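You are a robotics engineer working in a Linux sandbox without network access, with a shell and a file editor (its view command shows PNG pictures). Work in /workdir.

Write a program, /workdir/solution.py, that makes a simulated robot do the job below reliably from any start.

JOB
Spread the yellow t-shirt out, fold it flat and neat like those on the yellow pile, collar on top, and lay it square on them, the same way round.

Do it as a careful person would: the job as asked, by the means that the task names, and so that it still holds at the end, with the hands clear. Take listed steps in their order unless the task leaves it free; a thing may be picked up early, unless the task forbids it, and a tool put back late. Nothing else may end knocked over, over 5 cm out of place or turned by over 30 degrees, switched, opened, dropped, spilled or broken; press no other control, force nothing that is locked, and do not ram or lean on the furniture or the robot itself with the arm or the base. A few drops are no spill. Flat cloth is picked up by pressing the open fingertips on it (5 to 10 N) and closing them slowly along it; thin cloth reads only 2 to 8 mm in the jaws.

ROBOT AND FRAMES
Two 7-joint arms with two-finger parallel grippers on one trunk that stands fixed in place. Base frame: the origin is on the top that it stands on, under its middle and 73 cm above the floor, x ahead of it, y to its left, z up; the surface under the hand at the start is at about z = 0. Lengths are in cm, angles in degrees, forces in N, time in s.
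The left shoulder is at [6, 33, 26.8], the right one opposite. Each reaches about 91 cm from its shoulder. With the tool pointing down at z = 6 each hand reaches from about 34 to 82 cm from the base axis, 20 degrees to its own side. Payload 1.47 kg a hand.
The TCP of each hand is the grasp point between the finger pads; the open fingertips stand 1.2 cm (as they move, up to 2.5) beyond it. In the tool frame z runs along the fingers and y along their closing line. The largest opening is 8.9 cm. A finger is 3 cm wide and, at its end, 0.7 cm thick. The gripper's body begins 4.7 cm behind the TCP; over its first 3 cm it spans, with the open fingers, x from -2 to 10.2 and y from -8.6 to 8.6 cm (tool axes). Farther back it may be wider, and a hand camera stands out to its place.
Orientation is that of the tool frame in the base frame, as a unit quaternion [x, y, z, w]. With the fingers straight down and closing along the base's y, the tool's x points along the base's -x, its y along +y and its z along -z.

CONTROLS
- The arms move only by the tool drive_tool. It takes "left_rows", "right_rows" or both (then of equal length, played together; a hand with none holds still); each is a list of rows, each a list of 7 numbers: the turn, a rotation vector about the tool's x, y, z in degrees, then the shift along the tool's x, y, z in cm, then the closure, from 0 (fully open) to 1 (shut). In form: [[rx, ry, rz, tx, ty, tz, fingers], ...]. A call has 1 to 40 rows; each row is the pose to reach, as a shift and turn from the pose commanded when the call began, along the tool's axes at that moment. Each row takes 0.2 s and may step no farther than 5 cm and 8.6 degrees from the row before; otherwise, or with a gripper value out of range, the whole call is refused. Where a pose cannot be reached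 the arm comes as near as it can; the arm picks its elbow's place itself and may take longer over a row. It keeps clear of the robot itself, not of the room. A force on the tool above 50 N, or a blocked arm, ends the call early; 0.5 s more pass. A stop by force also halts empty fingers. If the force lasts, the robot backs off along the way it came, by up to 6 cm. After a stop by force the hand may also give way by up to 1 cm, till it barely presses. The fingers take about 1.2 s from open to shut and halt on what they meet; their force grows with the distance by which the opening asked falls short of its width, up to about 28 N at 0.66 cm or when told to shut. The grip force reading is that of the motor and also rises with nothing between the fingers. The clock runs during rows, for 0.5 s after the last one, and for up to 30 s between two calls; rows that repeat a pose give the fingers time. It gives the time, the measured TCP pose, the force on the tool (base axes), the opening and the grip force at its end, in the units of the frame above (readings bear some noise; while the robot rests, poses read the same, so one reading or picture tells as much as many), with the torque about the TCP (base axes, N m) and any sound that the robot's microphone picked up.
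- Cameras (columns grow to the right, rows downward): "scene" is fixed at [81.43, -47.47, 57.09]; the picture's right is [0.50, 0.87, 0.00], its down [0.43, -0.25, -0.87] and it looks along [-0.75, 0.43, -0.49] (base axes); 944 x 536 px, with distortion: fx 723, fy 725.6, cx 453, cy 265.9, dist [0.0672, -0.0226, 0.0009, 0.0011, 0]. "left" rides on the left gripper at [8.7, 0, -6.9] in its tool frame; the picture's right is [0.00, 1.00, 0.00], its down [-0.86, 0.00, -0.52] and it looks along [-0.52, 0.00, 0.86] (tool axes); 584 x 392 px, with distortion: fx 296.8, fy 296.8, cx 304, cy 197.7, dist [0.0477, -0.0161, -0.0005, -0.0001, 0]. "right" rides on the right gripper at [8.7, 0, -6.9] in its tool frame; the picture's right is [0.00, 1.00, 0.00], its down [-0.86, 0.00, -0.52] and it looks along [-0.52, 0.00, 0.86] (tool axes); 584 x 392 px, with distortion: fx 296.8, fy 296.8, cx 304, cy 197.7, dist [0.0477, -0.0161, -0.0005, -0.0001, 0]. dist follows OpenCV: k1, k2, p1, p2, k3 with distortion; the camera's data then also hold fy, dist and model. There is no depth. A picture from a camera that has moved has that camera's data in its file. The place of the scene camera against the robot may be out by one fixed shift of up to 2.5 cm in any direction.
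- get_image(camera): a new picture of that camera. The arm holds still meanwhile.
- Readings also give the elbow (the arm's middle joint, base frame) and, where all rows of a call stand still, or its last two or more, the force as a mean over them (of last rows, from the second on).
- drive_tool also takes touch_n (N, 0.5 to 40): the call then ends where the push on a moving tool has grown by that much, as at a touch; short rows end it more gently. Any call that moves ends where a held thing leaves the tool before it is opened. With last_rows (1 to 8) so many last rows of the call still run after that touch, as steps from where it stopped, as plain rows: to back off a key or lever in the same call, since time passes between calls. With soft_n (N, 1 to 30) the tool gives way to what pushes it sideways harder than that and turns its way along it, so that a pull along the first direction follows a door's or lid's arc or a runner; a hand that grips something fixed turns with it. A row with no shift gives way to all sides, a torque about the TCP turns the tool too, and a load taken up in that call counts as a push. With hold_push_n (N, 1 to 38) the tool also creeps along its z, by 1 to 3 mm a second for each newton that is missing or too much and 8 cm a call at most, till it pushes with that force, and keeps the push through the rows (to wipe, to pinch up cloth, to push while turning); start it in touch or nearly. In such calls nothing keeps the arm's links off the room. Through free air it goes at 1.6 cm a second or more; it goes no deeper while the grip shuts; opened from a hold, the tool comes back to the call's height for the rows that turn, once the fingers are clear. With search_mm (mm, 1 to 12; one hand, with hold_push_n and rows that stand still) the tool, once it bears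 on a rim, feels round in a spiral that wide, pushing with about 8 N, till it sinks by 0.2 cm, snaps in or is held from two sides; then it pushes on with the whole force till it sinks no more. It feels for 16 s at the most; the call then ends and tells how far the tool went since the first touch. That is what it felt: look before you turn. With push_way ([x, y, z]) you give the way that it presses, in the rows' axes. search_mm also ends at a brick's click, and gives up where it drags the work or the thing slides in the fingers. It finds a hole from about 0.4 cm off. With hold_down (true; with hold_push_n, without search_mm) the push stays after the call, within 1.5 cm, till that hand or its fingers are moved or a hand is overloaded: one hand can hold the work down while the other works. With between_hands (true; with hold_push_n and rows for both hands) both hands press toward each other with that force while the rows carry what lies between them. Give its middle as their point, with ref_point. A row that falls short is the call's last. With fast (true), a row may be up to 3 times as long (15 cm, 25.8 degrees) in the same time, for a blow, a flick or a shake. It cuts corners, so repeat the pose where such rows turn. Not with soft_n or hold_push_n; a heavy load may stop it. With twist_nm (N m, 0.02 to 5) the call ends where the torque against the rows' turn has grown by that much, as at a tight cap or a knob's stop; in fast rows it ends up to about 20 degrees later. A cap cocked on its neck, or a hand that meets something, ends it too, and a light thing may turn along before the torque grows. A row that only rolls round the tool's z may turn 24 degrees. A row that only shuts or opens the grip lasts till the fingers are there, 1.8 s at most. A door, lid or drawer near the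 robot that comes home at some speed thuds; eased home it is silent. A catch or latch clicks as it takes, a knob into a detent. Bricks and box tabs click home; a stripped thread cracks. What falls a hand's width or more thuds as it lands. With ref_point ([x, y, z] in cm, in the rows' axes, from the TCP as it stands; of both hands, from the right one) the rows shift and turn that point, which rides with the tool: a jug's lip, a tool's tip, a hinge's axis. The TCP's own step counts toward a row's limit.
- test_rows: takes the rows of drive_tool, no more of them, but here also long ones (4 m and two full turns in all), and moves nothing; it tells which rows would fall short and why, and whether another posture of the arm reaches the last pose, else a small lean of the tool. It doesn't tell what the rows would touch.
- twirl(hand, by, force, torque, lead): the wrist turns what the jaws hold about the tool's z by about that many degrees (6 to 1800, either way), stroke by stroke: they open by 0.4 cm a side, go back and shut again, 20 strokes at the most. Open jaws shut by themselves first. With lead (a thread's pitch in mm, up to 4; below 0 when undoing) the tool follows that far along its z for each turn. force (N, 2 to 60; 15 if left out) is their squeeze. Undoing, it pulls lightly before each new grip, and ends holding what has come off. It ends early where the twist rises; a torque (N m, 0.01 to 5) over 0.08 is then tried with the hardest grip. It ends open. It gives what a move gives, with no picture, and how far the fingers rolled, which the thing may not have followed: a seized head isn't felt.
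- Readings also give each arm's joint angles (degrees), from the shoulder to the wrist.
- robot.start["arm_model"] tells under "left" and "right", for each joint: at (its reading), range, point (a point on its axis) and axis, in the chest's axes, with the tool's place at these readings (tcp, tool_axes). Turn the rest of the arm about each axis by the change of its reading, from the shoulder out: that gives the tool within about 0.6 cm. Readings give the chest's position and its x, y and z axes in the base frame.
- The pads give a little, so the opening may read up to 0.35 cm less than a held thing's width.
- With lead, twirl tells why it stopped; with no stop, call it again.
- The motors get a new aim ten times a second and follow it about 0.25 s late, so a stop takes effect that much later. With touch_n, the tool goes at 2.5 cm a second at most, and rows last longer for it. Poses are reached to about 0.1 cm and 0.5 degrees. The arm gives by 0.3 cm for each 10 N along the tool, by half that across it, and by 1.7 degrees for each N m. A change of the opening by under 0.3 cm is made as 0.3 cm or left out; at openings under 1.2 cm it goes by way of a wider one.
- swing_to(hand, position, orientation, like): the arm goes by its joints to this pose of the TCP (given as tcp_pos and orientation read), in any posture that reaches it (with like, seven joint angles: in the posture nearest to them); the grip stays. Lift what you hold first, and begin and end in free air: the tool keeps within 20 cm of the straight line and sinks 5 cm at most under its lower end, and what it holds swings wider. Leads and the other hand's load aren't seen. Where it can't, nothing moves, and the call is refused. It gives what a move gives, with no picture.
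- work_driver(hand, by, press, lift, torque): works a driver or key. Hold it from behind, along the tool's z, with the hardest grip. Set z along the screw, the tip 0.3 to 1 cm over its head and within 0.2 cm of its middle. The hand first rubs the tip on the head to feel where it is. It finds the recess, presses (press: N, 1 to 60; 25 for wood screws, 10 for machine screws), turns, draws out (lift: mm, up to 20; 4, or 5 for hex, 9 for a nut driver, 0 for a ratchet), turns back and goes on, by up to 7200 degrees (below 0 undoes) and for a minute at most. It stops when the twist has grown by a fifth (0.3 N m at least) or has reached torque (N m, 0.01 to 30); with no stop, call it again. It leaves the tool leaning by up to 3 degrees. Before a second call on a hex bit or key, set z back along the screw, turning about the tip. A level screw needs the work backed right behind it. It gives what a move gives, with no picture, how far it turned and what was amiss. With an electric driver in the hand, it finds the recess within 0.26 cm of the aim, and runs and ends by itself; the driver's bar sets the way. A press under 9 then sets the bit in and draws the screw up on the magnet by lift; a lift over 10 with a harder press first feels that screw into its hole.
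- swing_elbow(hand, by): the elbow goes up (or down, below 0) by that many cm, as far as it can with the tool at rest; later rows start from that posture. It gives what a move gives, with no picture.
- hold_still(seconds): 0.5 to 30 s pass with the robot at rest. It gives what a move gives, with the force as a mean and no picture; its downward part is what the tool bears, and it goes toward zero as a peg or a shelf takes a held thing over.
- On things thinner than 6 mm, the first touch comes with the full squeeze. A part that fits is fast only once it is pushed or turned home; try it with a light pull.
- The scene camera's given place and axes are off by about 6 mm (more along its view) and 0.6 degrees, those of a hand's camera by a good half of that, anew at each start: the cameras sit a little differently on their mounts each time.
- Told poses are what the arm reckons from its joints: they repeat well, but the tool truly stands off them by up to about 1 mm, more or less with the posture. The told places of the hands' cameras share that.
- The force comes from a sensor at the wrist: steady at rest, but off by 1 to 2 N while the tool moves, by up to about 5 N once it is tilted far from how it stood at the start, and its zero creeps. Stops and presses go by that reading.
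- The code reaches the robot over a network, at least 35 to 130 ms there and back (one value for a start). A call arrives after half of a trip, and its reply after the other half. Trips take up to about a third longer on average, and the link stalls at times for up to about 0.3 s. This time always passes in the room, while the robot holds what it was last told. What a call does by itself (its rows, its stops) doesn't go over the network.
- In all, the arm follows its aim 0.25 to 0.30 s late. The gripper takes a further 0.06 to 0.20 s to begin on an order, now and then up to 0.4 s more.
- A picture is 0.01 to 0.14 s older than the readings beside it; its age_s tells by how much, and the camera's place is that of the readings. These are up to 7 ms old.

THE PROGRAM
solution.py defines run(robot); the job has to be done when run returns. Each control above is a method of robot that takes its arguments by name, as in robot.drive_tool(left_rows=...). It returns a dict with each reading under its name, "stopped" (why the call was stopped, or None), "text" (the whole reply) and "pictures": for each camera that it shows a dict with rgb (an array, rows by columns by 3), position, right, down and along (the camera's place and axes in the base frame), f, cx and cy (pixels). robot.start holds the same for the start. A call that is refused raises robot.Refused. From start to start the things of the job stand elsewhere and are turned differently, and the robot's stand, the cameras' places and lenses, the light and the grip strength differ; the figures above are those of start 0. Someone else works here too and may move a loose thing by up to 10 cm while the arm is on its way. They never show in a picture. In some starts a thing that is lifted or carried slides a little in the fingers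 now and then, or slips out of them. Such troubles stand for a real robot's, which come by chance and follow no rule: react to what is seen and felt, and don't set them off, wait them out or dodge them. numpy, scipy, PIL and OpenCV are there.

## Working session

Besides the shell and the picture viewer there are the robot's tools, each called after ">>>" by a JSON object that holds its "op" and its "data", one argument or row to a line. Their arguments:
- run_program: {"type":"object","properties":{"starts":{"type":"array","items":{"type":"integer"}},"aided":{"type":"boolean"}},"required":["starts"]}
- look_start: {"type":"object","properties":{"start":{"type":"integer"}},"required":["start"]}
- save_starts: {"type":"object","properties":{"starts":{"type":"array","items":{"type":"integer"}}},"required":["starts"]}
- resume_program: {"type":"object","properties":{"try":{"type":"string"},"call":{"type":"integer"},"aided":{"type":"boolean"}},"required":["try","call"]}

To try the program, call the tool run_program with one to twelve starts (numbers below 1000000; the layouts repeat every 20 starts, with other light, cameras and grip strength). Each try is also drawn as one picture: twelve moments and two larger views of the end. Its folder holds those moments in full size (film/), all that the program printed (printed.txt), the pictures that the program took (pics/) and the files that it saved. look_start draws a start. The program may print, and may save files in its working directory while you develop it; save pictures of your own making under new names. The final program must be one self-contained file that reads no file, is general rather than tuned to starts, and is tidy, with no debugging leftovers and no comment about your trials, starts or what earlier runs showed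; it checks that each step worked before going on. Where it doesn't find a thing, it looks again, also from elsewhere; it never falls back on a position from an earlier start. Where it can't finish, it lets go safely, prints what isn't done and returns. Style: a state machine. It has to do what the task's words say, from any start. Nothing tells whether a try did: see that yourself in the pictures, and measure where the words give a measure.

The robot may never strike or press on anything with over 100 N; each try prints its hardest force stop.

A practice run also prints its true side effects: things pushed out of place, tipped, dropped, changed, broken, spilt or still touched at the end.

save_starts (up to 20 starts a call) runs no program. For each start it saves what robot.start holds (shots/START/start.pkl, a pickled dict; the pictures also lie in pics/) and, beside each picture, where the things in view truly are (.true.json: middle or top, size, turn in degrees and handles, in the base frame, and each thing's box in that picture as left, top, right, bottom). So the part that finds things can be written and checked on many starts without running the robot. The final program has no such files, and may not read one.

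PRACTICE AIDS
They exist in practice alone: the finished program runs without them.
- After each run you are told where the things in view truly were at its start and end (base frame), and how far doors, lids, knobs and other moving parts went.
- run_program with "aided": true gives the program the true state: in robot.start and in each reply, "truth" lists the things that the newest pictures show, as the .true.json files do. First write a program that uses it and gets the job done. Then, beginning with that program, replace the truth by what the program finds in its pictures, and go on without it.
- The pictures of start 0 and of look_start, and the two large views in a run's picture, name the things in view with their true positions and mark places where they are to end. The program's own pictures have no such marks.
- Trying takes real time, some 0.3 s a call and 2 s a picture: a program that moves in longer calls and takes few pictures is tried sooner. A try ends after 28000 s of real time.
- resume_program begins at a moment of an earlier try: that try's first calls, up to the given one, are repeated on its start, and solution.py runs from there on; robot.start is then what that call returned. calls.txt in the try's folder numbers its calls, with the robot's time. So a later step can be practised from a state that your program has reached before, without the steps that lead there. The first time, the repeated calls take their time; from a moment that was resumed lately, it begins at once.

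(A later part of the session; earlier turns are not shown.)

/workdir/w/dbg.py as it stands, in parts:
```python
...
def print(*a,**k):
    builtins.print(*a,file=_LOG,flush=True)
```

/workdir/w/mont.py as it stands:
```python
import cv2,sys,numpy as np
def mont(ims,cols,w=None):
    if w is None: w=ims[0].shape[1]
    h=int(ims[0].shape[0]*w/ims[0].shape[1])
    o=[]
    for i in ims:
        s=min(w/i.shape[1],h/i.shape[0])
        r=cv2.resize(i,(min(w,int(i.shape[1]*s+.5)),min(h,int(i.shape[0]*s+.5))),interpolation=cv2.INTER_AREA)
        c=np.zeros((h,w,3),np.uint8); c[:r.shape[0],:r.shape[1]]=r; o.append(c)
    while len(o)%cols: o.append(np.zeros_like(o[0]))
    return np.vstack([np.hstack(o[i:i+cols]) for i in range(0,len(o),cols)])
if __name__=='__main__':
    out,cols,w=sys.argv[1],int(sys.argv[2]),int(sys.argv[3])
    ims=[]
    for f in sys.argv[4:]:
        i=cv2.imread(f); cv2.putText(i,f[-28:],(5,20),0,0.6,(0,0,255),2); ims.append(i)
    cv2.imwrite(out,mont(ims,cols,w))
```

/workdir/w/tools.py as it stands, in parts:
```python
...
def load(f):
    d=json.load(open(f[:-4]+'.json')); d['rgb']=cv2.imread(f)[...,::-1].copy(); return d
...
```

```bash
cd /workdir && cat w/e6.py; cat w/mk.sh w/dbg.py w/lg.sh w/o.py
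```

```text
class Job:
    def __init__(self,robot):
        self.hands=Hands(robot); self.table=Table([*self.hands.shoulder.values(),(0,0)])
    def look(self):
        H,T=self.hands,self.table
        H.go({h:[H.raised(h),H.survey_pose(h)] for h in HANDS},**QUICK)
        T.see([H.view(h) for h in HANDS])
        self.fit=F=Fit(T.shirt,SHIRT)
        print('LOOK',F.origin.round(1),round(F.angle),'share',round(F.share,2),'area',round(area(T.shirt)/SHIRT_AREA,2),'print',T.map.shows_print(T.shirt))
    def take_tip(self,h):
        H,T=self.hands,self.table; o=OTHER[h]
        tip=sharpest_tip(T.shirt,lambda p:np.abs(np.linalg.norm(p-H.shoulder[h],axis=1)-47)<25); out=pointing(T.shirt,tip)
        spot=tip-1.8*direction(out)
        H.go({o:H.waiting_pose(o)},**QUICK)
        H.pinch({h:(spot,out+H.camera_side(h,[(spot,out)]))},layers=2)
    def trail(self,h):
        H,T=self.hands,self.table; o=OTHER[h]; s=SIDE[h]
        x=T.far_edge-13
        ys=np.arange(0,38)*s; ye=ys[np.argmax(np.cumprod(sample(T.room_to_things,np.c_[ys*0+x,ys])>9)*np.abs(ys))]
        end=np.array([x,ye]); start=np.array([min(x-3,50),np.clip(ye-s*52,-17,17)])
        top=H.reach(h,start,54,s*30); low=H.reach(h,end,10,s*80)
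        H.go({h:[H.raised(h),top,2,low],o:[H.raised(o,22),H.waiting_pose(o)]}); H.check_hold([h])
        H.go({o:H.overlook(o,(x-17,ye-s*44),48)},**QUICK)
        M=Map([H.view(o)],0.5); m=T.cloth_near(M,end-[4,s*25],T.room_to_pile<1.5)
        ol=outline(m&grow(M.yellow,1)); tip=ol[np.argmax(np.linalg.norm(ol-end,axis=1))]; out=pointing(m,tip); print('tail',tip,round(out),end)
        spot=tip-2.2*direction(out)
        if np.linalg.norm(spot-end)<23: raise Trouble('short tail')
        out=near_angle(out,-s*90)
        off=H.camera_side(o,[(spot,out),((30,-s*20),-s*90)])
        H.pinch({o:(spot,out+off)})
        return {h:s*90,o:-s*90+off}
    def pair(self,frame,span,z,yaws):
        H=self.hands
        return {h:H.reach(h,frame.at([0,SIDE[h]*span/2]),z,yaws[h]+frame.angle) for h in HANDS}
    def lay_across(self,yaws):
        H,T=self.hands,self.table
        span=H.span()-2
        mid=(H.now('left')[:2]+H.now('right')[:2])/2
        f=Frame((T.far_edge-36,np.clip(mid[1],-8,4)),0)
        a=self.pair(f,span,42,yaws)
        H.go({h:[H.raised(h,10),a[h],1] for h in HANDS})
        span=H.stretch(56); print('span',span)
        if VAR['shake']:
            P=lambda dx,sp,z:self.pair(Frame(f.at([dx,0]),0),sp,z,yaws)
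            a,b=P(0,span-1,40),P(8,span-3,49)
            H.go({h:[a[h],b[h],a[h],b[h],a[h],b[h],a[h],2] for h in HANDS},step=14.5,turn=25,fast=True)
            span=H.stretch(56); print('span',span)
        H.robot.get_image(camera='scene')
        box=cover_points([[2,-span/2-3],[2,span/2+3],[-24,span/2+2],[-30,span/2-10],[-30,10-span/2],[-24,-span/2-2]])
        g=T.best_place(lambda at,ang:np.minimum(T.room(at(box),-2,1).min(1),4)-0.02*abs(ang)-0.03*np.abs(at([0,0])[:,0,1]),range(-15,16,5))
        print('place',g.origin,g.angle,T.room(g.at(box)).min())
        s=Frame((max(g.origin[0]-42,24),np.clip(g.origin[1],-6,3)),0)
        a=self.pair(s,span,33,yaws); b=self.pair(g,span,3.2,yaws)
        H.go({h:[a[h],1,b[h]] for h in HANDS}); H.check_hold(HANDS); H.let_go(HANDS); self.line=g,span
    def work_place(self):
        H,T=self.hands,self.table
        rim=cover_points(SHIRT)
        def worth(at,ang):
            near=np.linalg.norm(at([-20.4,-14.5])[:,0]-H.shoulder['right'],axis=-1)
            return np.minimum(T.room(at(rim),-1,-1).min(1),3.5)+0.6*np.minimum(near-21,0)-0.02*abs(ang)+0.03*np.minimum(at([0,0])[:,0,1],0)
        return T.best_place(worth,range(-10,21,5))
    def corner(self,ab,out):
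        F,T=self.fit,self.table
        d=direction(F.angle+out); guess=F.at(ab); ol=outline(T.shirt); ol=ol[np.linalg.norm(ol-guess,axis=1)<7]
        if not len(ol): raise Trouble('no corner')
        return ol[np.argmax(ol@d)]
    def side_lay(self,sleeve,hem):
        H,T=self.hands,self.table
        g=self.work_place(); print('work',g.origin,g.angle,T.room(g.at(SHIRT)).min())
        tips={'right':sleeve,'left':hem}; line=near_angle(heading(hem-sleeve)-90,30)
        goal={'right':g.at([10.0,-23.0]),'left':g.at([-20.4,-14.5])}; fin={'right':g.angle-80,'left':g.angle+225}
        endline=near_angle(heading(goal['left']-goal['right'])-90,90)
        spots,yaws,offs={}, {},{}
        for h in HANDS:
            out=near_angle(pointing(T.shirt,tips[h]),line+SIDE[h]*90); spot=tips[h]-2.2*direction(out)
            offs[h]=H.camera_side(h,[(spot,out),(goal[h],fin[h])]); spots[h]=(spot,out+offs[h]); yaws[h]=fin[h]+offs[h]
        print('side',spots,yaws,line)
        H.pinch(spots)
        span=min(H.span()-1,29)
        mid=Frame((44,g.origin[1]+10),40)
        a=self.pair(mid,span,51,{h:SIDE[h]*90+offs[h] for h in HANDS})
        for h in HANDS: a[h][3]=(spots[h][1]+yaws[h])/2
        H.go({h:[H.raised(h,10),a[h],1] for h in HANDS})
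        span=H.stretch(VAR['cap']); print('span',span); H.robot.get_image(camera='scene')
        centre=(goal['left']+goal['right'])/2
        b=self.pair(Frame(centre,endline),span,3.0,{h:yaws[h]-endline for h in HANDS})
        a=self.pair(Frame(centre+[0,47],endline+8),span,45,{h:yaws[h]-endline-8 for h in HANDS})
        a['right']=H.reach('right',a['right'][:2],45+VAR['tilt']/2,a['right'][3]); a['left'][2]-=VAR['tilt']/2
        a0={h:changed(a[h],z=a[h][2]+4) for h in HANDS}
        H.go({h:[a0[h],1,a[h],b[h]] for h in HANDS}); H.check_hold(HANDS); H.let_go(HANDS)
def run(robot):
    global VAR
    robot=Spy(robot); sid=IDS[tuple(robot.start['right_tcp_pos'])]; VAR=VARS[sid]; print('start',sid,VAR)
    J=Job(robot); H=J.hands; T=J.table
    try:
        J.look()
        J.take_tip('right'); J.trail('right'); H.let_go(['right'])
        J.lay_across(J.trail('left')); J.look()
        g,span=J.line; ol=outline(T.shirt); L=g.local(ol)
        apex=ol[np.argmin(L[:,0])]; A=ol[np.argmax(L@[.5,.87])]; print('apex',apex,A)
        if not 24<np.linalg.norm(apex-A)<40: raise Trouble('no side')
        J.side_lay(apex,A); J.look()
        F=J.fit
        if F.share>.4:
            s=1 if T.map.shows_print(T.shirt) else -1
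            J.side_lay(J.corner([10.5,s*25.1],s*80),J.corner([-22,s*16.15],s*135)); J.look()
    except Trouble as e: print('TROUBLE',e)
V=lambda s,c,t:dict(shake=s,cap=c,tilt=t)
VARS={0:V(1,33,4),1:V(1,36,4),2:V(0,33,0),3:V(1,36,0),4:V(1,33,4),5:V(0,36,8),11:V(1,33,8),14:V(1,36,4)}
#!/bin/bash
cd /workdir; (cat src/[a-y]_*.py; echo -n "IDS="; cat w/ids.txt; cat w/dbg.py "$@") > solution.py; python3 -m py_compile solution.py; date
import time
T0=time.time()
class Spy:
    def __init__(s,r):
        s.r=r; s.start=r.start; s.Refused=r.Refused; s.truth=r.start.get('truth'); s.n=0
    def __getattr__(s,name):
        f=getattr(s.r,name)
        def g(**kw):
            L=f(**kw); s.n+=1
            if name=='get_image':
                t=''
                if L.get('truth'):
                    s.truth=L['truth']
                    for x in L['truth']:
                        if x['name']=='yellow t-shirt': t=f"own {x['own_corners']} neck {x['neck']} open {x['lies_open']} top {x['top_z']}"
                print(f"  #{s.n} pic {kw['camera']} {t}",flush=True)
            elif name!='test_rows':
                n=len(kw.get('left_rows') or kw.get('right_rows') or [])
                notes=[l for l in L['text'].split('\n') if not l.startswith(('clock','left_','right_','chest','left joints','right joints'))]
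                print(f"  #{s.n} {name[:5]}{n} t={L['clock']} R={time.time()-T0:.0f}",*[f"|{h[0]} {L[h+'_tcp_pos']} F{L[h+'_ft_force']} w{L[h+'_grip_width']} q={np.round(L[h+'_joint angles']).astype(int).tolist()} e={np.round(L[h+'_elbow']).astype(int).tolist()}" for h in HANDS],*notes,flush=True)
            return L
        return g
import builtins
_LOG=open('log.txt','w')
def print(*a,**k):
    builtins.print(*a,file=_LOG,flush=True)
#!/bin/bash
# compact log
sed -E 's/ R=[0-9]+//; s/ q=[^]]*] e=[^]]*]//g; s/own .* open/open/; s/, /,/g; s/np.float32//g; s/array//g' /workdir/runs/$1/log.txt | grep -v "pic \(left\|scene\)" | cut -c1-${2:-170}
from tools import *
# usage: o.py RUN COLS start[:i,j] ...   (all survey pictures of the right camera by default)
run=sys.argv[1]; ims=[]
for a in sys.argv[3:]:
    s,_,k=a.partition(':'); fs=sorted(glob.glob(f'/workdir/runs/{run}_start{s}/pics/*_right.png'))
    if k: fs=[fs[int(i)] for i in k.split(',')]
    else: fs=[f for f in fs if load(f)["position"][2]>60][int(os.environ.get("S",1)):]
    for f in fs:
        im=ortho(View(load(f)),12,76,-46,38,0.3,6); cv2.putText(im,f'{s}:{os.path.basename(f)}',(30,35),0,.5,(0,0,255),1); ims.append(im)
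cv2.imwrite('/workdir/w/m.png',mont(ims,int(sys.argv[2]),int(os.environ.get('W',450))))
```

```bash
cd /workdir && cat w/e8.py; cat w/mock2.py; cat w/tools.py; ls runs; ls runs/016*
```

```text
def lag(F,ab,radius):
    near=np.linalg.norm(F.points-ab,axis=1)<radius
    P=F.at(F.points[near]); N=F.normals[near]@F.axes
    S=np.stack(np.meshgrid(*[np.arange(-8,8.1,.5)]*2),-1).reshape(-1,2)
    sc=(np.clip(sample(F.depth,P-1.0*N+S[:,None]),-1,1)-np.clip(sample(F.depth,P+1.0*N+S[:,None]),-1,1)).mean(1)/2
    k=np.argmax(sc-.012*np.linalg.norm(S,axis=1)); return S[k],sc[k]
class Job:
    def __init__(self,robot):
        self.hands=Hands(robot); self.table=Table([*self.hands.shoulder.values(),(0,0)])
    def look(self,fit=True):
        H,T=self.hands,self.table
        H.travel({h:H.survey_pose(h) for h in HANDS})
        T.see([H.view(h) for h in HANDS])
        if not fit: return
        self.fit=F=Fit(T.shirt,SHIRT)
        print('LOOK',F.origin.round(1),round(F.angle),'share',round(F.share,2),'area',round(area(T.shirt)/SHIRT_AREA,2),'print',T.map.shows_print(T.shirt))
    def stroke(self,paths,push=3):
        H=self.hands; yaws={h:H.azimuth(h,p[0])+55*SIDE[h] for h,p in paths.items()}
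        H.go({h:[H.raised(h),H.reach(h,p[0],11,yaws[h])] for h,p in paths.items()},**QUICK)
        H.go({h:[tip_pose(p[0],1.2,yaws[h],0),tip_pose(p[0],.25,yaws[h],0)] for h,p in paths.items()})
        H.move({h:[2,tip_pose(p[1],.25,yaws[h],0),1] for h,p in paths.items()},step=1.0,hold_push_n=push)
        H.go({h:changed(H.now(h),z=9) for h in paths})
    def settle(self):
        F=self.fit; todo={}
        for h,site,centre,radius in (('left',[12,12],[13,13],12),('right',[-17,11.5],[-22,16],11)):
            L=[(*lag(F,np.multiply(centre,[1,s]),radius),F.at(np.multiply(site,[1,s]))) for s in (1,-1)]
            print(h,L); d,sc,p=max(L,key=lambda l:np.linalg.norm(l[0]))
            if np.linalg.norm(d)>1.2: todo[h]=(p+d,p-.3*unit(d))
        if todo: self.stroke(todo)
        return bool(todo)
    def corner(self,ab,out):
        F,T=self.fit,self.table
        d=direction(F.angle+out); guess=F.at(ab); ol=outline(T.shirt); ol=ol[np.linalg.norm(ol-guess,axis=1)<9]
        if not len(ol): raise Trouble('no corner')
        return ol[np.argmax(ol@d)]
    def grab(self,spots,w,layers=1,floor=0):
        H=self.hands
        down={h:tip_pose(xy,floor+LAYER*layers-.2,yaw,w) for h,(xy,yaw) in spots.items()}
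        H.travel({h:H.reach(h,p[:2],10,p[3],w) for h,p in down.items()})
        rest={h:H.force(h)[2] for h in down}
        H.go({h:[changed(p,z=p[2]+1.5),p,1] for h,p in down.items()})
        for _ in range(3):
            e={h:H.force(h)[2]-rest[h]-7.5 for h in down}
            if max(map(abs,e.values()))<4: break
            H.go({h:[changed(H.now(h),z=H.now(h)[2]+np.clip(x/33,-.35,.8)),1] for h,x in e.items()})
        H.go({h:changed(H.now(h),width=0.0) for h in down})
        for h in down: H.robot.get_image(camera=h)
        H.check_hold(down)
    def turn_over(self,grips,ends,lean,w=3.5,layers=1,end_z=1.2):
        H=self.hands
        self.grab(grips,w,layers)
        paths={}
        for h,(xy,yaw) in grips.items():
            d=np.linalg.norm(ends[h]-xy); inward=unit(ends[h]-xy)
            paths[h]=[H.reach(h,xy+inward*d*(1-np.cos(np.pi*u))/2,(.36*d)*np.sin(np.pi*u)+end_z*u,yaw,0,-inward*lean*max(0,2*u-1)) for u in np.linspace(0,1,11)[1:]]
        H.go({h:p[:5] for h,p in paths.items()},step=3); H.robot.get_image(camera='scene')
        H.go({h:p[5:] for h,p in paths.items()},step=3); H.robot.get_image(camera='scene')
        self.release(grips,inward)
    def release(self,hs,inward):
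        H=self.hands; P={h:changed(H.now(h),width=2.5) for h in hs}
        H.go(P)
        H.go({h:[H.reach(h,p[:2]+inward*1.5,p[2]-.7,p[3],2.5,-inward*20),H.reach(h,p[:2]+inward*3,p[2]+7,p[3],2.5)] for h,p in P.items()},step=2)
    def turn_strip(self,F,G):
        H=self.hands; turn=near_angle(G.angle-F.angle,0); sites={'left':[16,0],'right':[-14,0]}
        fr=[Frame(F.origin+(G.origin-F.origin)*u*u,F.angle+turn*u) for u in np.linspace(0,1,25)]
        P={h:[tip_pose(f.at(ab),.25,F.angle+turn*u+(-135 if h=='left' else -180),0) for f,u in zip(fr,np.linspace(0,1,25))] for h,ab in sites.items()}
        H.go({h:[H.raised(h),changed(p[0],z=11)] for h,p in P.items()},**QUICK)
        H.go({h:[changed(p[0],z=p[0][2]+1),p[0]] for h,p in P.items()})
        H.move({h:[2]+p[1:] for h,p in P.items()},hold_push_n=3)
        H.go({h:changed(H.now(h),z=9) for h in P})
    def carry(self,K):
        H,T=self.hands,self.table; P=T.pile
        self.grab({h:(K.at([6.6,7.5*SIDE[h]]),K.angle+90*SIDE[h]) for h in HANDS},4.0,layers=4)
        def pair(f,a,z,lean): return {h:H.reach(h,f.at([a,7.5*SIDE[h]]),z,f.angle+90*SIDE[h],0,-f.axes[0]*lean) for h in HANDS}
        L=[pair(K,4,7,0),pair(K,-4,17,0),pair(K,-10,25,10)]
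        H.go({h:[p[h] for p in L] for h in HANDS},step=3); H.robot.get_image(camera='scene'); H.check_hold(HANDS)
        L=[pair(P,-6,26,30),pair(P,-10,24,35)]
        H.go({h:[p[h] for p in L]+[4] for h in HANDS},step=2.5); H.robot.get_image(camera='scene')
        L=[pair(P,-10,21,35),pair(P,-2,14.5,35)]
        H.go({h:[p[h] for p in L] for h in HANDS},step=1.5); H.robot.get_image(camera='scene')
        L=[pair(P,6.6,5.5,30)]
        H.go({h:[p[h] for p in L] for h in HANDS},step=1.5); H.robot.get_image(camera='scene')
        self.release(HANDS,P.axes[0])
STRIP=mirrored([[20.4,0],[20.8,2.6],[22,4.85],[20.7,6.3],[19.7,9],[-22,9],[-22,0]])
def run(robot):
    print('arm_model' in robot.start); robot.start.setdefault('arm_model',MODEL)
    robot=Spy(robot); J=Job(robot); H=J.hands; T=J.table
    try:
        H.go({h:H.reach(h,H.now(h)[:2]+[1,0],10,H.now(h)[3],2.5) for h in HANDS})
        J.look(False); K=T.fit_packet(Map([H.view(h) for h in HANDS],1.2),(52,-4)); print('packet',K.origin,K.angle,K.share)
        J.carry(K)
        J.look(False)
    except Trouble as e: print('TROUBLE',e)
MODEL={'left': {'at': [5.45, 18.3, 32.6, 82.39, -9.82, 82.25, -141.83], 'range': [[-175.0, 175.0], [-116.0, 118.0], [-175.0, 175.0], [-3.0, 181.0], [-175.0, 175.0], [-95.0, 178.0], [-175.0, 175.0]], 'point': [[6.0, 33.0, 0.0], [6.0, 33.0, 0.0], [15.16, 32.13, 27.82], [19.07, 28.91, 26.43], [47.42, 8.39, 29.32], [47.42, 8.39, 29.32], [53.39, 3.71, 19.61]], 'axis': [[0.0, 0.0, -1.0], [0.095, 0.9955, 0.0], [-0.3126, 0.0298, -0.9494], [0.5892, 0.7901, -0.1692], [-0.7799, 0.6108, 0.1365], [0.6166, 0.7873, -0.0003], [0.0014, -0.0008, 1.0]], 'slides': [False, False, False, False, False, False, False], 'tcp': [53.37, 3.72, 4.63], 'tool_axes': [[-1.0, -0.0018, 0.0014], [-0.0018, 1.0, 0.0008], [-0.0014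, 0.0008, -1.0]]}, 'right': {'at': [72.88, -53.23, -38.28, 125.72, -30.19, 99.21, -137.75], 'range': [[-175.0, 175.0], [-116.0, 118.0], [-175.0, 175.0], [-3.0, 181.0], [-175.0, 175.0], [-95.0, 178.0], [-175.0, 175.0]], 'point': [[6.0, -33.0, 0.0], [6.0, -33.0, 0.0], [-0.91, -55.43, 17.54], [2.92, -54.03, 20.84], [29.77, -34.92, 32.97], [29.77, -34.92, 32.97], [35.41, -29.8, 23.28]], 'axis': [[0.0, 0.0, 1.0], [-0.9557, 0.2944, 0.0], [-0.2358, -0.7656, 0.5985], [-0.641, 0.5855, 0.4963], [0.7307, 0.6635, 0.161], [-0.6722, 0.7403, 0.0], [0.0007, 0.0006, -1.0]], 'slides': [False, False, False, False, False, False, False], 'tcp': [35.42, -29.79, 8.3], 'tool_axes': [[-1.0, 0.0002, -0.0007], [0.0002, 1.0, 0.0006], [0.0007, 0.0006, -1.0]]}}
import sys,json,os,numpy as np,cv2
sys.path.insert(0,'/workdir/w')
from mock import Mock,Refused,Cam,Rot
from scipy.spatial import Delaunay
G={}; exec(compile(open('/workdir/solution.py').read(),'solution.py','exec'),G)
SH=G['SHIRT']; PK=G['PACKET']
class Cloth:
    def __init__(s):
        rim=np.vstack([np.linspace(a,b,max(1,int(round(np.linalg.norm(b-a)/2.4))),endpoint=False) for a,b in zip(SH,np.roll(SH,-1,0))])
        P=SH.astype(np.float32); ins=lambda p:cv2.pointPolygonTest(P,(float(p[0]),float(p[1])),True)
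        g=[(a,b+1.2*(i%2)) for i,a in enumerate(np.arange(-22,22,2.1)) for b in np.arange(-26.4,26,2.4)]
        s.uv=np.vstack([rim,[p for p in g if ins(p)>1.2]])
        s.tri=np.array([t for t in Delaunay(s.uv).simplices if ins(s.uv[t].mean(0))>0.1])
        E={};
        for t in s.tri:
            for i in range(3): E.setdefault(tuple(sorted((t[i],t[(i+1)%3]))),[]).append(t[(i+2)%3])
        def col(L):
            B=[]
            for e in L:
                for b,u in B:
                    if e[0] not in u and e[1] not in u: b.append(e); u.update(e); break
                else: B.append(([e],set(e)))
            return [(np.array(b)[:,0],np.array(b)[:,1],np.linalg.norm(s.uv[np.array(b)[:,0]]-s.uv[np.array(b)[:,1]],axis=1)) for b,u in B]
        s.B=col(list(E)); s.bend=np.array([v for v in E.values() if len(v)==2]); s.bl=np.linalg.norm(s.uv[s.bend[:,0]]-s.uv[s.bend[:,1]],axis=1)
        s.x=np.c_[s.uv,0*s.uv[:,0]]; s.v=0*s.x; s.grip={}; s.land=np.zeros(len(s.x)); s.t=0; s.floor=lambda p:0*p[:,0]
    def step(s,P0,P1,n=40):
        if not s.grip and np.abs(s.v).max()<.5: return
        dt=.2/n
        for k in range(n):
            s.t+=dt; old=s.x.copy(); s.v[:,2]-=981*dt; s.v*=.975; x=s.x+s.v*dt; w=np.ones(len(x))
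            for h,(idx,off) in s.grip.items(): x[idx]=P0[h]+(P1[h]-P0[h])*(k+1)/n+off; w[idx]=1e-6
            for it in range(2):
              for i,j,l in s.B:
                d=x[j]-x[i]; L=np.sqrt((d*d).sum(1))+1e-9; c=d*((L-l)/L/(w[i]+w[j])*(w[i]+w[j]>.5)*np.where(L>l,1,.3))[:,None]; x[i]+=c*w[i,None]; x[j]-=c*w[j,None]
            d=x[s.bend[:,1]]-x[s.bend[:,0]]; L=np.linalg.norm(d,axis=1)+1e-9; c=d*((L-s.bl)/L*.03)[:,None]
            dx=np.zeros_like(x); np.add.at(dx,s.bend[:,0],c); np.add.at(dx,s.bend[:,1],-c); x+=dx*w[:,None]
            for h,(idx,off) in s.grip.items():
                d=x-x[idx[0]]; L=np.linalg.norm(d,axis=1)+1e-9; m=np.linalg.norm(s.uv-s.uv[idx[0]],axis=1)*1.03+1; x-=d*(np.maximum(L-m,0)/L*w)[:,None]
            f=s.floor(x); pen=f-x[:,2]; hit=(pen>0)&(w>.5); x[hit,2]=f[hit]
            t=(x-old)[:,:2]; tl=np.linalg.norm(t,axis=1)+1e-9; x[:,:2]-=t*(np.minimum(1,.8*np.minimum(pen,.06)/tl)*hit)[:,None]
            s.v=np.clip((x-old)/dt,-150,150); s.v[hit,2]=np.minimum(s.v[hit,2],0); s.x=x; s.land[x[:,2]>f+1.0]=s.t
class M2(Mock):
    def __init__(s,sid,init='heap'):
        super().__init__(sid); s.c=c=Cloth(); s.n=0; s.pressing=[]
        T={t['name']:t for t in sorted(s.things,key=lambda t:t['centre'][2])}
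        for f in ('left','right'):
            for t in json.load(open(f'/workdir/shots/{sid}/pics/000_{f}.true.json'))['things']: T.setdefault(t['name'],t)
        s.T=T; p=T['folded yellow t-shirt']; s.pile=G['Frame'](p['centre'][:2],p['yaw']+90); s.cand=np.array(T['gift candle']['centre'][:2])
        c.floor=lambda x:np.clip(4+2*np.minimum(11-abs(s.pile.local(x[:,:2])[:,0]),9-abs(s.pile.local(x[:,:2])[:,1])),0,4)-np.clip(3*(x[:,0]-s.cand[0]-16),0,60)
        o=np.array(T['yellow t-shirt']['centre'][:2]); a,b=c.uv.T
        if init=='heap':
            s.heap=1
            tri=lambda u,p:abs((u+p/2)%(2*p)-p)-p/2
            c.x=np.c_[o[0]-tri(a-4,17)*-1*np.sign(tri(18,17))+np.maximum(a-19,0)*(b>0)*1.5,o[1]+tri(b,18),0*a+.1]
        else:
            c.x=np.c_[G['Frame'](init[:2],init[2]).at(c.uv*[1,init[3]]),0*a]
    def setp(s,h,p,r,fresh=False):
        super().setp(h,p,r,fresh)
    def check(s):
        super().check(); c=s.c
        P={h:np.array(s.S[h+'_tcp_pos'])+Rot.from_quat(s.S[h+'_orientation']).apply([0,0,2.2]) for h in s.kin}; P0=getattr(s,'P',P); s.P=P
        for h in P:
            w=s.S[h+'_grip_width']; fl=c.floor(P[h][None])[0]
            s.S[h+'_ft_force']=[0,0,7. if P[h][2]<fl+.75 and fl>=0 else 0.]
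            if w>1: c.grip.pop(h,None); s.__dict__['sh'+h]=False
            elif not s.__dict__.get('sh'+h):
                s.__dict__['sh'+h]=True; d=np.linalg.norm(c.x-P[h],axis=1); idx=np.argsort(d)[:(d<1.9).sum()]
                if len(idx) and getattr(s,'heap',0): s.heap=0; idx=np.argsort(np.linalg.norm(c.uv-[21,4.8],axis=1))[:3]; c.x[idx]=P[h]+(c.x[idx]-c.x[idx[0]])
                if len(idx): c.grip[h]=(idx,(c.x[idx]-P[h])*[.5,.5,0]); print('   grip',h,c.uv[idx[0]].round(),len(idx))
            if s.pressing and h in s.pressing and h not in c.grip:
                d=np.linalg.norm((c.x-P[h])[:,:2],axis=1); idx=np.argsort(d)[:(d<2).sum()]
                if len(idx): c.grip[h]=(idx,c.x[idx]-P[h])
            if w<1 and h not in c.grip: s.S[h+'_grip_width']=0.0
        c.step(P0,P)
        for k in (0,9,18):
            if (np.linalg.norm(c.x-[s.cand[0]-k,s.cand[1],1],axis=1)<3.3).any() and c.grip: print('   !!cloth at obstacle',k)
    def taut(s):
        g=s.c.grip
        return len(g)==2 and np.linalg.norm(s.P['left']-s.P['right'])>np.linalg.norm(s.c.uv[g['left'][0][0]]-s.c.uv[g['right'][0][0]])
    def drive_tool(s,**kw):
        s.pressing=[h for h in s.kin if h+'_rows' in kw] if kw.get('hold_push_n') else []
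        o=super().drive_tool(**kw); s.check(); s.check()
        for h in s.pressing: s.c.grip.pop(h,None)
        s.pressing=[]; return o
    def get_image(s,camera):
        d=dict(s.start['pictures'][camera]); c=s.c
        if camera!='scene':
            r=Rot.from_quat(s.S[camera+'_orientation'])
            d.update(position=np.array(s.S[camera+'_tcp_pos'])+r.apply([8.7,0,-6.9]),right=r.apply([0,1,0]),down=r.apply([-.857,0,-.516]),along=r.apply([-.516,0,.857]))
        cam=Cam(d); im=np.zeros_like(d['rgb']); im[:]=(170,120,80); V=G['View'](d)
        def fill(P,z,col):
            P=np.array(P,float); Q=np.vstack([np.linspace(a,b,20) for a,b in zip(P,np.roll(P,-1,0))])
            cv2.fillPoly(im,[np.clip(V.project(np.c_[Q,np.full(len(Q),z)]),-5000,5000).round().astype(np.int32)],col)
        cx,cy=s.cand; ring=lambda r,a1=6.3:r*np.c_[np.cos(np.arange(0,a1,.3)-1.5),np.sin(np.arange(0,a1,.3)-1.5)]
        fill([(cx-66,cy-36),(cx+16,cy-36),(cx+16,cy+84),(cx-66,cy+84)],0,(110,150,200))
        for k in (0,9,18): fill(s.cand-[k,0]+ring(3),1,(200,110,60))
        fill(s.pile.at(PK),4,(225,195,70)); cols=((7.5,(230,90,60)),(5.5,(120,200,60)),(3.8,(140,90,200)),(2,(225,195,70)))
        for r,col in cols: fill(s.pile.at(ring(r,3.2)+[-8.5,0]),4,col)
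        px=np.clip(V.project(c.x),-5000,5000).round().astype(np.int32); X=c.x[c.tri]; nz=np.cross(X[:,1]-X[:,0],X[:,2]-X[:,0])[:,2]
        U=c.uv[c.tri]; u1,u2=U[:,1]-U[:,0],U[:,2]-U[:,0]; sg=np.sign(u1[:,0]*u2[:,1]-u1[:,1]*u2[:,0])
        for i in np.argsort(c.land[c.tri].mean(1)):
            col=(225,195,70) if nz[i]*sg[i]>0 else (205,180,60); m=U[i].mean(0)
            if nz[i]*sg[i]>0 and m[0]>2:
                for r,k in cols:
                    if np.linalg.norm(m-[2.4,0])<r: col=k
            cv2.fillConvexPoly(im,px[c.tri[i]],col)
        d['rgb']=im; s.n+=1
        if camera!='scene': cv2.imwrite(f'/tmp/mock/{s.n:03d}.png',V.onto(im,.3)[30:330,40:460,::-1])
        o=s.out(); o['pictures']={camera:d}; return o
if __name__=='__main__':
    os.system('rm -rf /tmp/mock; mkdir /tmp/mock'); G['print']=lambda *a,**k:None if str(a[0]).startswith('  #') and not os.environ.get('V') else print(*a)
    init=eval(os.environ.get('INIT',"'heap'"))
    for sid in map(int,sys.argv[1:]):
        m=M2(sid,init); G['run'](m); print('clock',m.S['clock'])
import json,glob,sys,pickle,os
import numpy as np, cv2
sys.path.insert(0,'/workdir/w')
from mont import mont
np.set_printoptions(precision=1,suppress=True,linewidth=200)
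for f in sorted(glob.glob('/workdir/src/[a-y]_*.py')): exec(compile(open(f).read(),f,'exec'))
def load(f):
    d=json.load(open(f[:-4]+'.json')); d['rgb']=cv2.imread(f)[...,::-1].copy(); return d
def ortho(c,x0=5,x1=75,y0=-50,y1=45,z=0.3,s=10,grid=True):
    X,Y=np.meshgrid(x1-np.arange(int((x1-x0)*s))/s,y1-np.arange(int((y1-y0)*s))/s,indexing='ij')
    uv=c.project(np.stack([X,Y,X*0+z],-1)).astype(np.float32)
    im=cv2.remap(c.rgb[...,::-1],uv[...,0],uv[...,1],cv2.INTER_CUBIC)
    if grid:
        for x in range(-20,100,10):
            for y in range(-80,80,10):
                p=(int((y1-y)*s),int((x1-x)*s)); cv2.drawMarker(im,p,(0,0,0),cv2.MARKER_CROSS,6)
            cv2.putText(im,str(x),(2,int((x1-x)*s)+4),0,.4,(0,0,255),1)
        for y in range(-80,80,10): cv2.putText(im,str(y),(int((y1-y)*s)-10,12),0,.4,(0,0,255),1)
    return im
def edge(im,m,col):
    c,_=cv2.findContours(m.astype(np.uint8),cv2.RETR_LIST,cv2.CHAIN_APPROX_NONE); cv2.drawContours(im,c,-1,col,1)
def classes(M):
    c=np.zeros(GRID.shape[:2]+(3,),np.uint8); c[M.seen]=90
    for m,col in ((M.bare,(120,60,0)),(M.yellow,(0,200,200)),(M.red,(0,0,255)),(M.green,(0,255,0)),(M.violet,(255,0,255))): c[m]=col
    return c
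002_start0
003_start0
004_start0
004_start1
004_start5
005_start0
005_start11
005_start12
005_start2
005_start3
005_start5
005_start6
005_start7
006_start0
006_start11
006_start12
006_start2
006_start3
006_start5
006_start6
006_start7
007_start0
007_start14
007_start4
008_start0
008_start1
008_start10
008_start14
008_start15
008_start2
008_start3
008_start4
008_start5
008_start8
009_start0
009_start1
009_start11
009_start14
009_start2
009_start3
009_start4
009_start5
010_start2
011_start11
012_start2
013_start2
014_start14
014_start15
014_start2
014_start4
015_start2
016_start2
calls.txt
film
film.png
log.txt
pics
printed.txt
solution.py
```

View /workdir/start0/pics/000_scene.png

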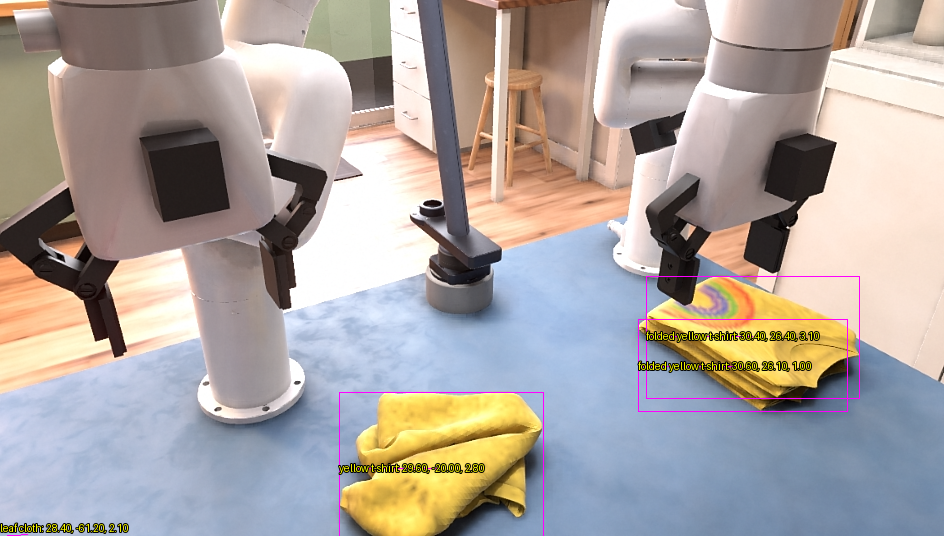

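View /workdir/runs/016_start2/film.png

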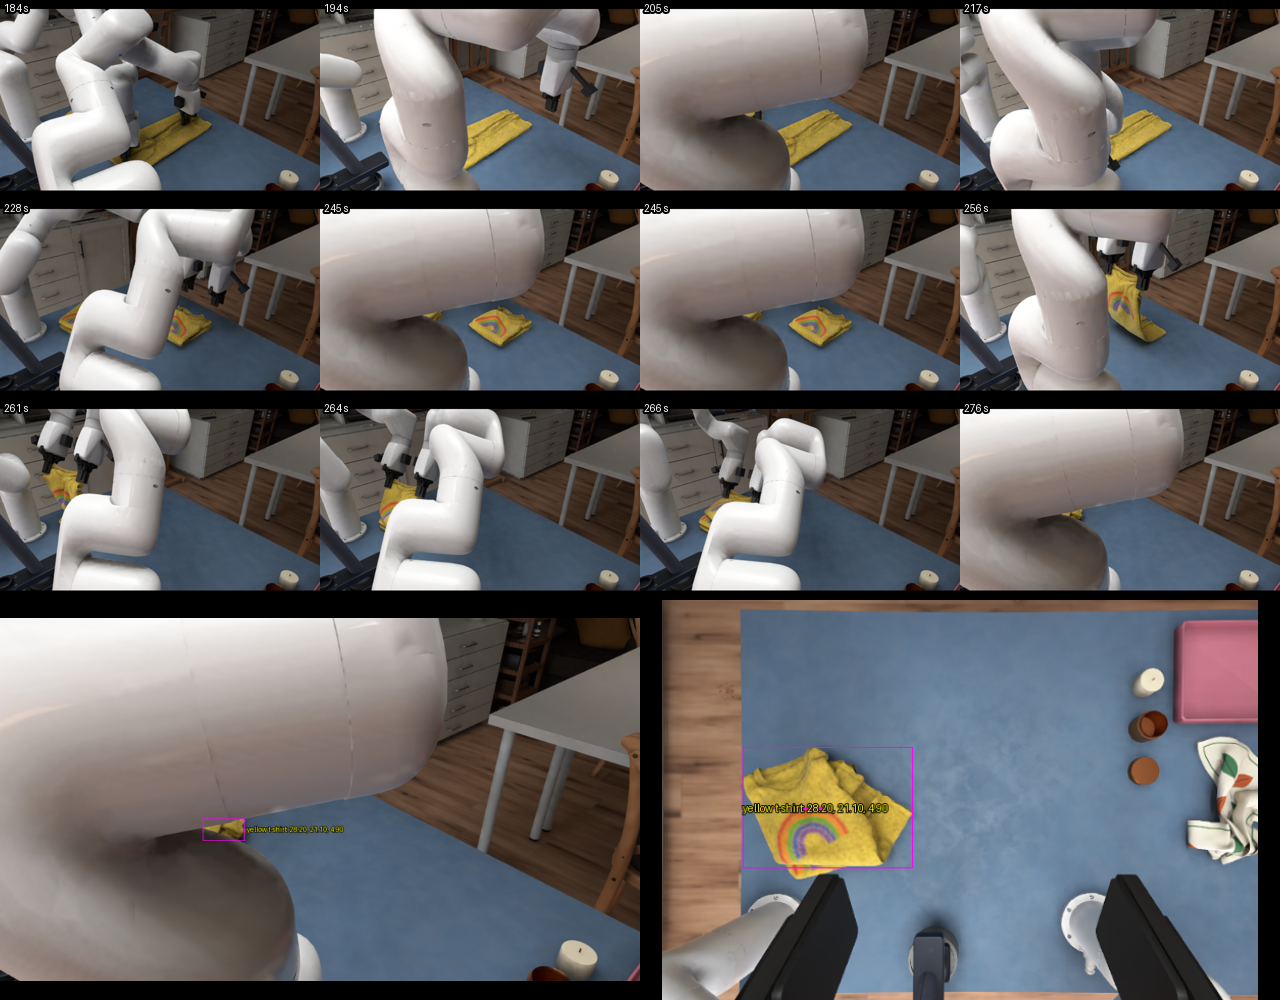

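```bash
cd /workdir && w/lg.sh 016_start2 200; cat runs/016_start2/printed.txt | tail -30; ls runs/016_start2/pics | tail -30; python3 - <<'E'
import json
d=json.load(open('/workdir/shots/0/pics/000_scene.true.json'))
for t in d['things']: print(t)
E
```

```text
True
  #1 drive4 t=228.1 |l [63.74,3.45,12.54] F[0.0,-0.3,0.2] w2.55 |r [64.03,-11.67,12.48] F[0.6,0.1,0.1] w2.48
  #2 swing0 t=231.5 |l [27.06,26.01,55.54] F[0.3,0.0,0.0] w2.55 |r [64.07,-11.68,12.49] F[0.4,0.0,0.0] w2.48
  #3 swing0 t=233.6 |l [27.08,26.0,55.56] F[0.3,-0.1,0.1] w2.55 |r [27.09,-7.93,55.67] F[0.5,-0.8,0.6] w2.48
  #4 drive1 t=235.0 |l [27.11,26.0,55.65] F[0.4,0.0,0.2] w8.84 |r [27.14,-8.13,55.53] F[0.3,-0.4,0.2] w8.87
  #6 pic right open 0.23 top 5.8
  #8 pic right open 0.23 top 5.8
packet [52.14562229 -4.12513194] 1.3672050682645818 0.9342105263157895
  #9 swing0 t=244.6 |l [58.57,3.51,12.39] F[0.1,-0.2,0.3] w8.84 |r [27.14,-8.13,55.53] F[0.3,-0.5,0.2] w8.87
  #10 swing0 t=246.8 |l [58.57,3.54,12.39] F[-0.1,-0.1,0.3] w8.84 |r [59.0,-11.45,12.36] F[0.2,0.0,0.2] w8.87
  #11 drive1 t=248.1 |l [58.57,3.54,12.38] F[-0.1,-0.1,0.4] w4.05 |r [58.88,-11.5,12.41] F[0.3,-0.1,0.3] w4.05
  #12 drive4 t=250.7 |l [58.73,3.49,3.23] F[-0.9,0.5,7.2] w4.08 |r [59.07,-11.32,3.26] F[-0.2,0.0,7.2] w3.81
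  #13 drive1 t=252.7 |l [58.72,3.4,3.2] F[-1.4,0.6,7.0] w0.71 |r [59.13,-11.28,3.32] F[-0.2,-0.2,7.2] w0.65
  #15 pic right open 0.22 top 5.0
  #16 drive12 t=256.0 |l [42.39,3.14,27.15] F[0.1,-0.9,-0.3] w0.68 |r [42.68,-11.94,26.99] F[0.2,0.5,-0.2] w0.65
  #18 drive20 t=260.7 |l [17.23,28.0,26.04] F[0.3,-0.6,0.2] w0.68 |r [22.84,14.21,25.95] F[0.6,0.9,-0.4] w0.61
  #20 drive10 t=263.5 |l [24.72,31.11,16.46] F[0.2,-0.6,-0.1] w0.68 |r [30.23,17.13,16.45] F[0.6,1.0,-0.1] w0.61
  #22 drive9 t=266.1 |l [32.48,34.15,7.65] F[-0.4,-0.6,1.0] w0.68 |r [37.82,19.93,7.7] F[-0.1,0.8,1.6] w0.61
  #24 drive1 t=267.8 |l [32.46,34.13,7.65] F[-0.1,-0.4,0.5] w2.48 |r [37.79,19.91,7.69] F[0.5,0.5,0.0] w2.52
  #25 drive6 t=269.6 |l [35.24,35.25,17.11] F[-0.6,-0.2,0.0] w2.48 |r [40.58,21.02,17.12] F[0.1,0.1,0.1] w2.52
  #26 swing0 t=272.1 |l [27.13,26.01,55.61] F[0.0,-0.1,0.3] w2.48 |r [40.57,21.07,17.17] F[0.2,0.2,0.1] w2.52
  #27 swing0 t=274.5 |l [27.12,25.99,55.61] F[-0.1,-0.2,0.1] w2.48 |r [27.15,-8.02,55.58] F[0.4,-0.5,0.1] w2.52
  #28 drive1 t=275.9 |l [27.1,26.04,55.58] F[0.1,-0.2,0.1] w8.87 |r [27.07,-7.95,55.61] F[0.2,-0.4,0.1] w8.87
  #30 pic right open 0.34 top 7.7
138_left.json
138_left.png
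139_right.json
139_right.png
140_left.json
140_left.png
141_right.json
141_right.png
148_left.json
148_left.png
149_right.json
149_right.png
151_scene.json
151_scene.png
153_scene.json
153_scene.png
155_scene.json
155_scene.png
157_scene.json
157_scene.png
163_left.json
163_left.png
164_right.json
164_right.png
{'name': 'yellow t-shirt', 'centre': [29.6, -20.0, 2.8], 'corners': [[38.9, -26.3, 0.1], [29.6, -8.3, 2.3], [20.6, -16.0, 0.7], [29.3, -31.1, 1.2]], 'top_z': 7.1, 'own_corners': [[25.3, -22.8, 0.2], [27.6, -17.1, 0.2], [23.9, -14.9, 1.0], [30.8, -26.7, 0.1]], 'lies_open': 0.21, 'neck': [35.6, -18.2, 1.5], 'box': [339, 392, 543, 544]}
{'name': 'candle tin lid', 'centre': [38.0, -44.0, 0.7], 'size': [5.9, 5.9, 1.4], 'yaw': -90.0, 'tilt': 0, 'foot_top_z': [0.0, 1.5]}
{'name': 'gift candle tin', 'centre': [47.0, -44.0, 2.3], 'size': [5.8, 5.8, 4.5], 'yaw': -90.0, 'tilt': 0, 'foot_top_z': [0.0, 4.5]}
{'name': 'gift candle', 'centre': [56.0, -44.0, 1.8], 'size': [4.7, 4.7, 3.6], 'yaw': -90.0, 'tilt': 0, 'foot_top_z': [0.0, 3.6]}
{'name': 'leaf cloth', 'centre': [28.4, -61.2, 2.1], 'corners': [[43.9, -54.9, 1.0], [22.0, -52.9, 1.6], [22.4, -65.7, 2.6], [38.4, -70.2, 0.1]], 'top_z': 6.2, 'own_corners': [[18.5, -60.0, 1.0], [27.3, -57.9, 0.1], [43.9, -54.9, 1.0], [28.4, -72.2, 0.2]], 'lies_open': 0.28, 'box': [-33, 536, 87, 549]}
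{'name': 'folded yellow t-shirt', 'centre': [30.4, 26.4, 3.1], 'size': [18.9, 22.9, 2.1], 'yaw': -82.0, 'tilt': 0, 'foot_top_z': [2.1, 4.2], 'box': [646, 276, 859, 398]}
{'name': 'folded yellow t-shirt', 'centre': [30.6, 26.1, 1.0], 'size': [18.9, 22.9, 2.1], 'yaw': -84.0, 'tilt': 0, 'foot_top_z': [-0.2, 2.2], 'box': [638, 319, 847, 411]}
{'name': 'pink gift tray', 'centre': [58.0, -62.5, 1.5], 'size': [24.5, 20.0, 3.0], 'yaw': -90.0, 'tilt': 0, 'foot_top_z': [0.0, 3.0]}
```

```bash
cd /workdir && python3 - <<'E'
import sys; sys.path.insert(0,'w')
from tools import *
ims=[cv2.imread(f'runs/016_start2/pics/{n}.png') for n in ('151_scene','153_scene','155_scene','157_scene')]
cv2.imwrite('w/m.png',mont(ims,2,700))
E
cat runs/015_start2/calls.txt | cut -c1-100 | sed -n '40,104p'
```

```text
40 114.8 s drive_tool
41 116.0 s drive_tool
42 119.0 s drive_tool
43 120.8 s drive_tool
44 120.9 s get_image
45 121.1 s get_image
46 127.6 s drive_tool
47 129.6 s drive_tool
48 132.9 s drive_tool
49 133.9 s drive_tool
50 135.5 s drive_tool
51 135.6 s get_image
52 135.8 s get_image
53 140.2 s drive_tool
54 142.5 s drive_tool
55 144.7 s drive_tool
56 144.8 s get_image
57 144.9 s get_image
58 147.9 s drive_tool
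59 147.9 s get_image
60 150.3 s drive_tool
61 150.4 s get_image
62 151.9 s drive_tool
63 153.8 s drive_tool
64 155.8 s drive_tool
65 157.2 s drive_tool
66 158.2 s drive_tool
67 160.7 s drive_tool
68 160.7 s get_image
69 160.8 s get_image
70 162.4 s drive_tool
71 162.5 s get_image
72 166.7 s drive_tool
73 166.8 s get_image
74 168.3 s drive_tool
75 170.2 s drive_tool
76 172.8 s drive_tool
77 172.9 s get_image
78 173.1 s get_image
79 176.7 s drive_tool
80 178.1 s drive_tool
81 184.0 s drive_tool
82 185.8 s drive_tool
83 188.6 s swing_to
84 189.7 s drive_tool
85 194.3 s swing_to
86 196.1 s swing_to
87 197.5 s drive_tool
88 197.5 s get_image
89 197.9 s get_image
90 205.6 s swing_to
91 208.1 s swing_to
92 209.4 s drive_tool
93 210.8 s drive_tool
94 212.4 s drive_tool
95 212.5 s get_image
96 212.6 s get_image
97 216.0 s drive_tool
98 216.1 s get_image
99 218.9 s drive_tool
100 219.0 s get_image
101 221.0 s drive_tool
102 222.4 s drive_tool
```

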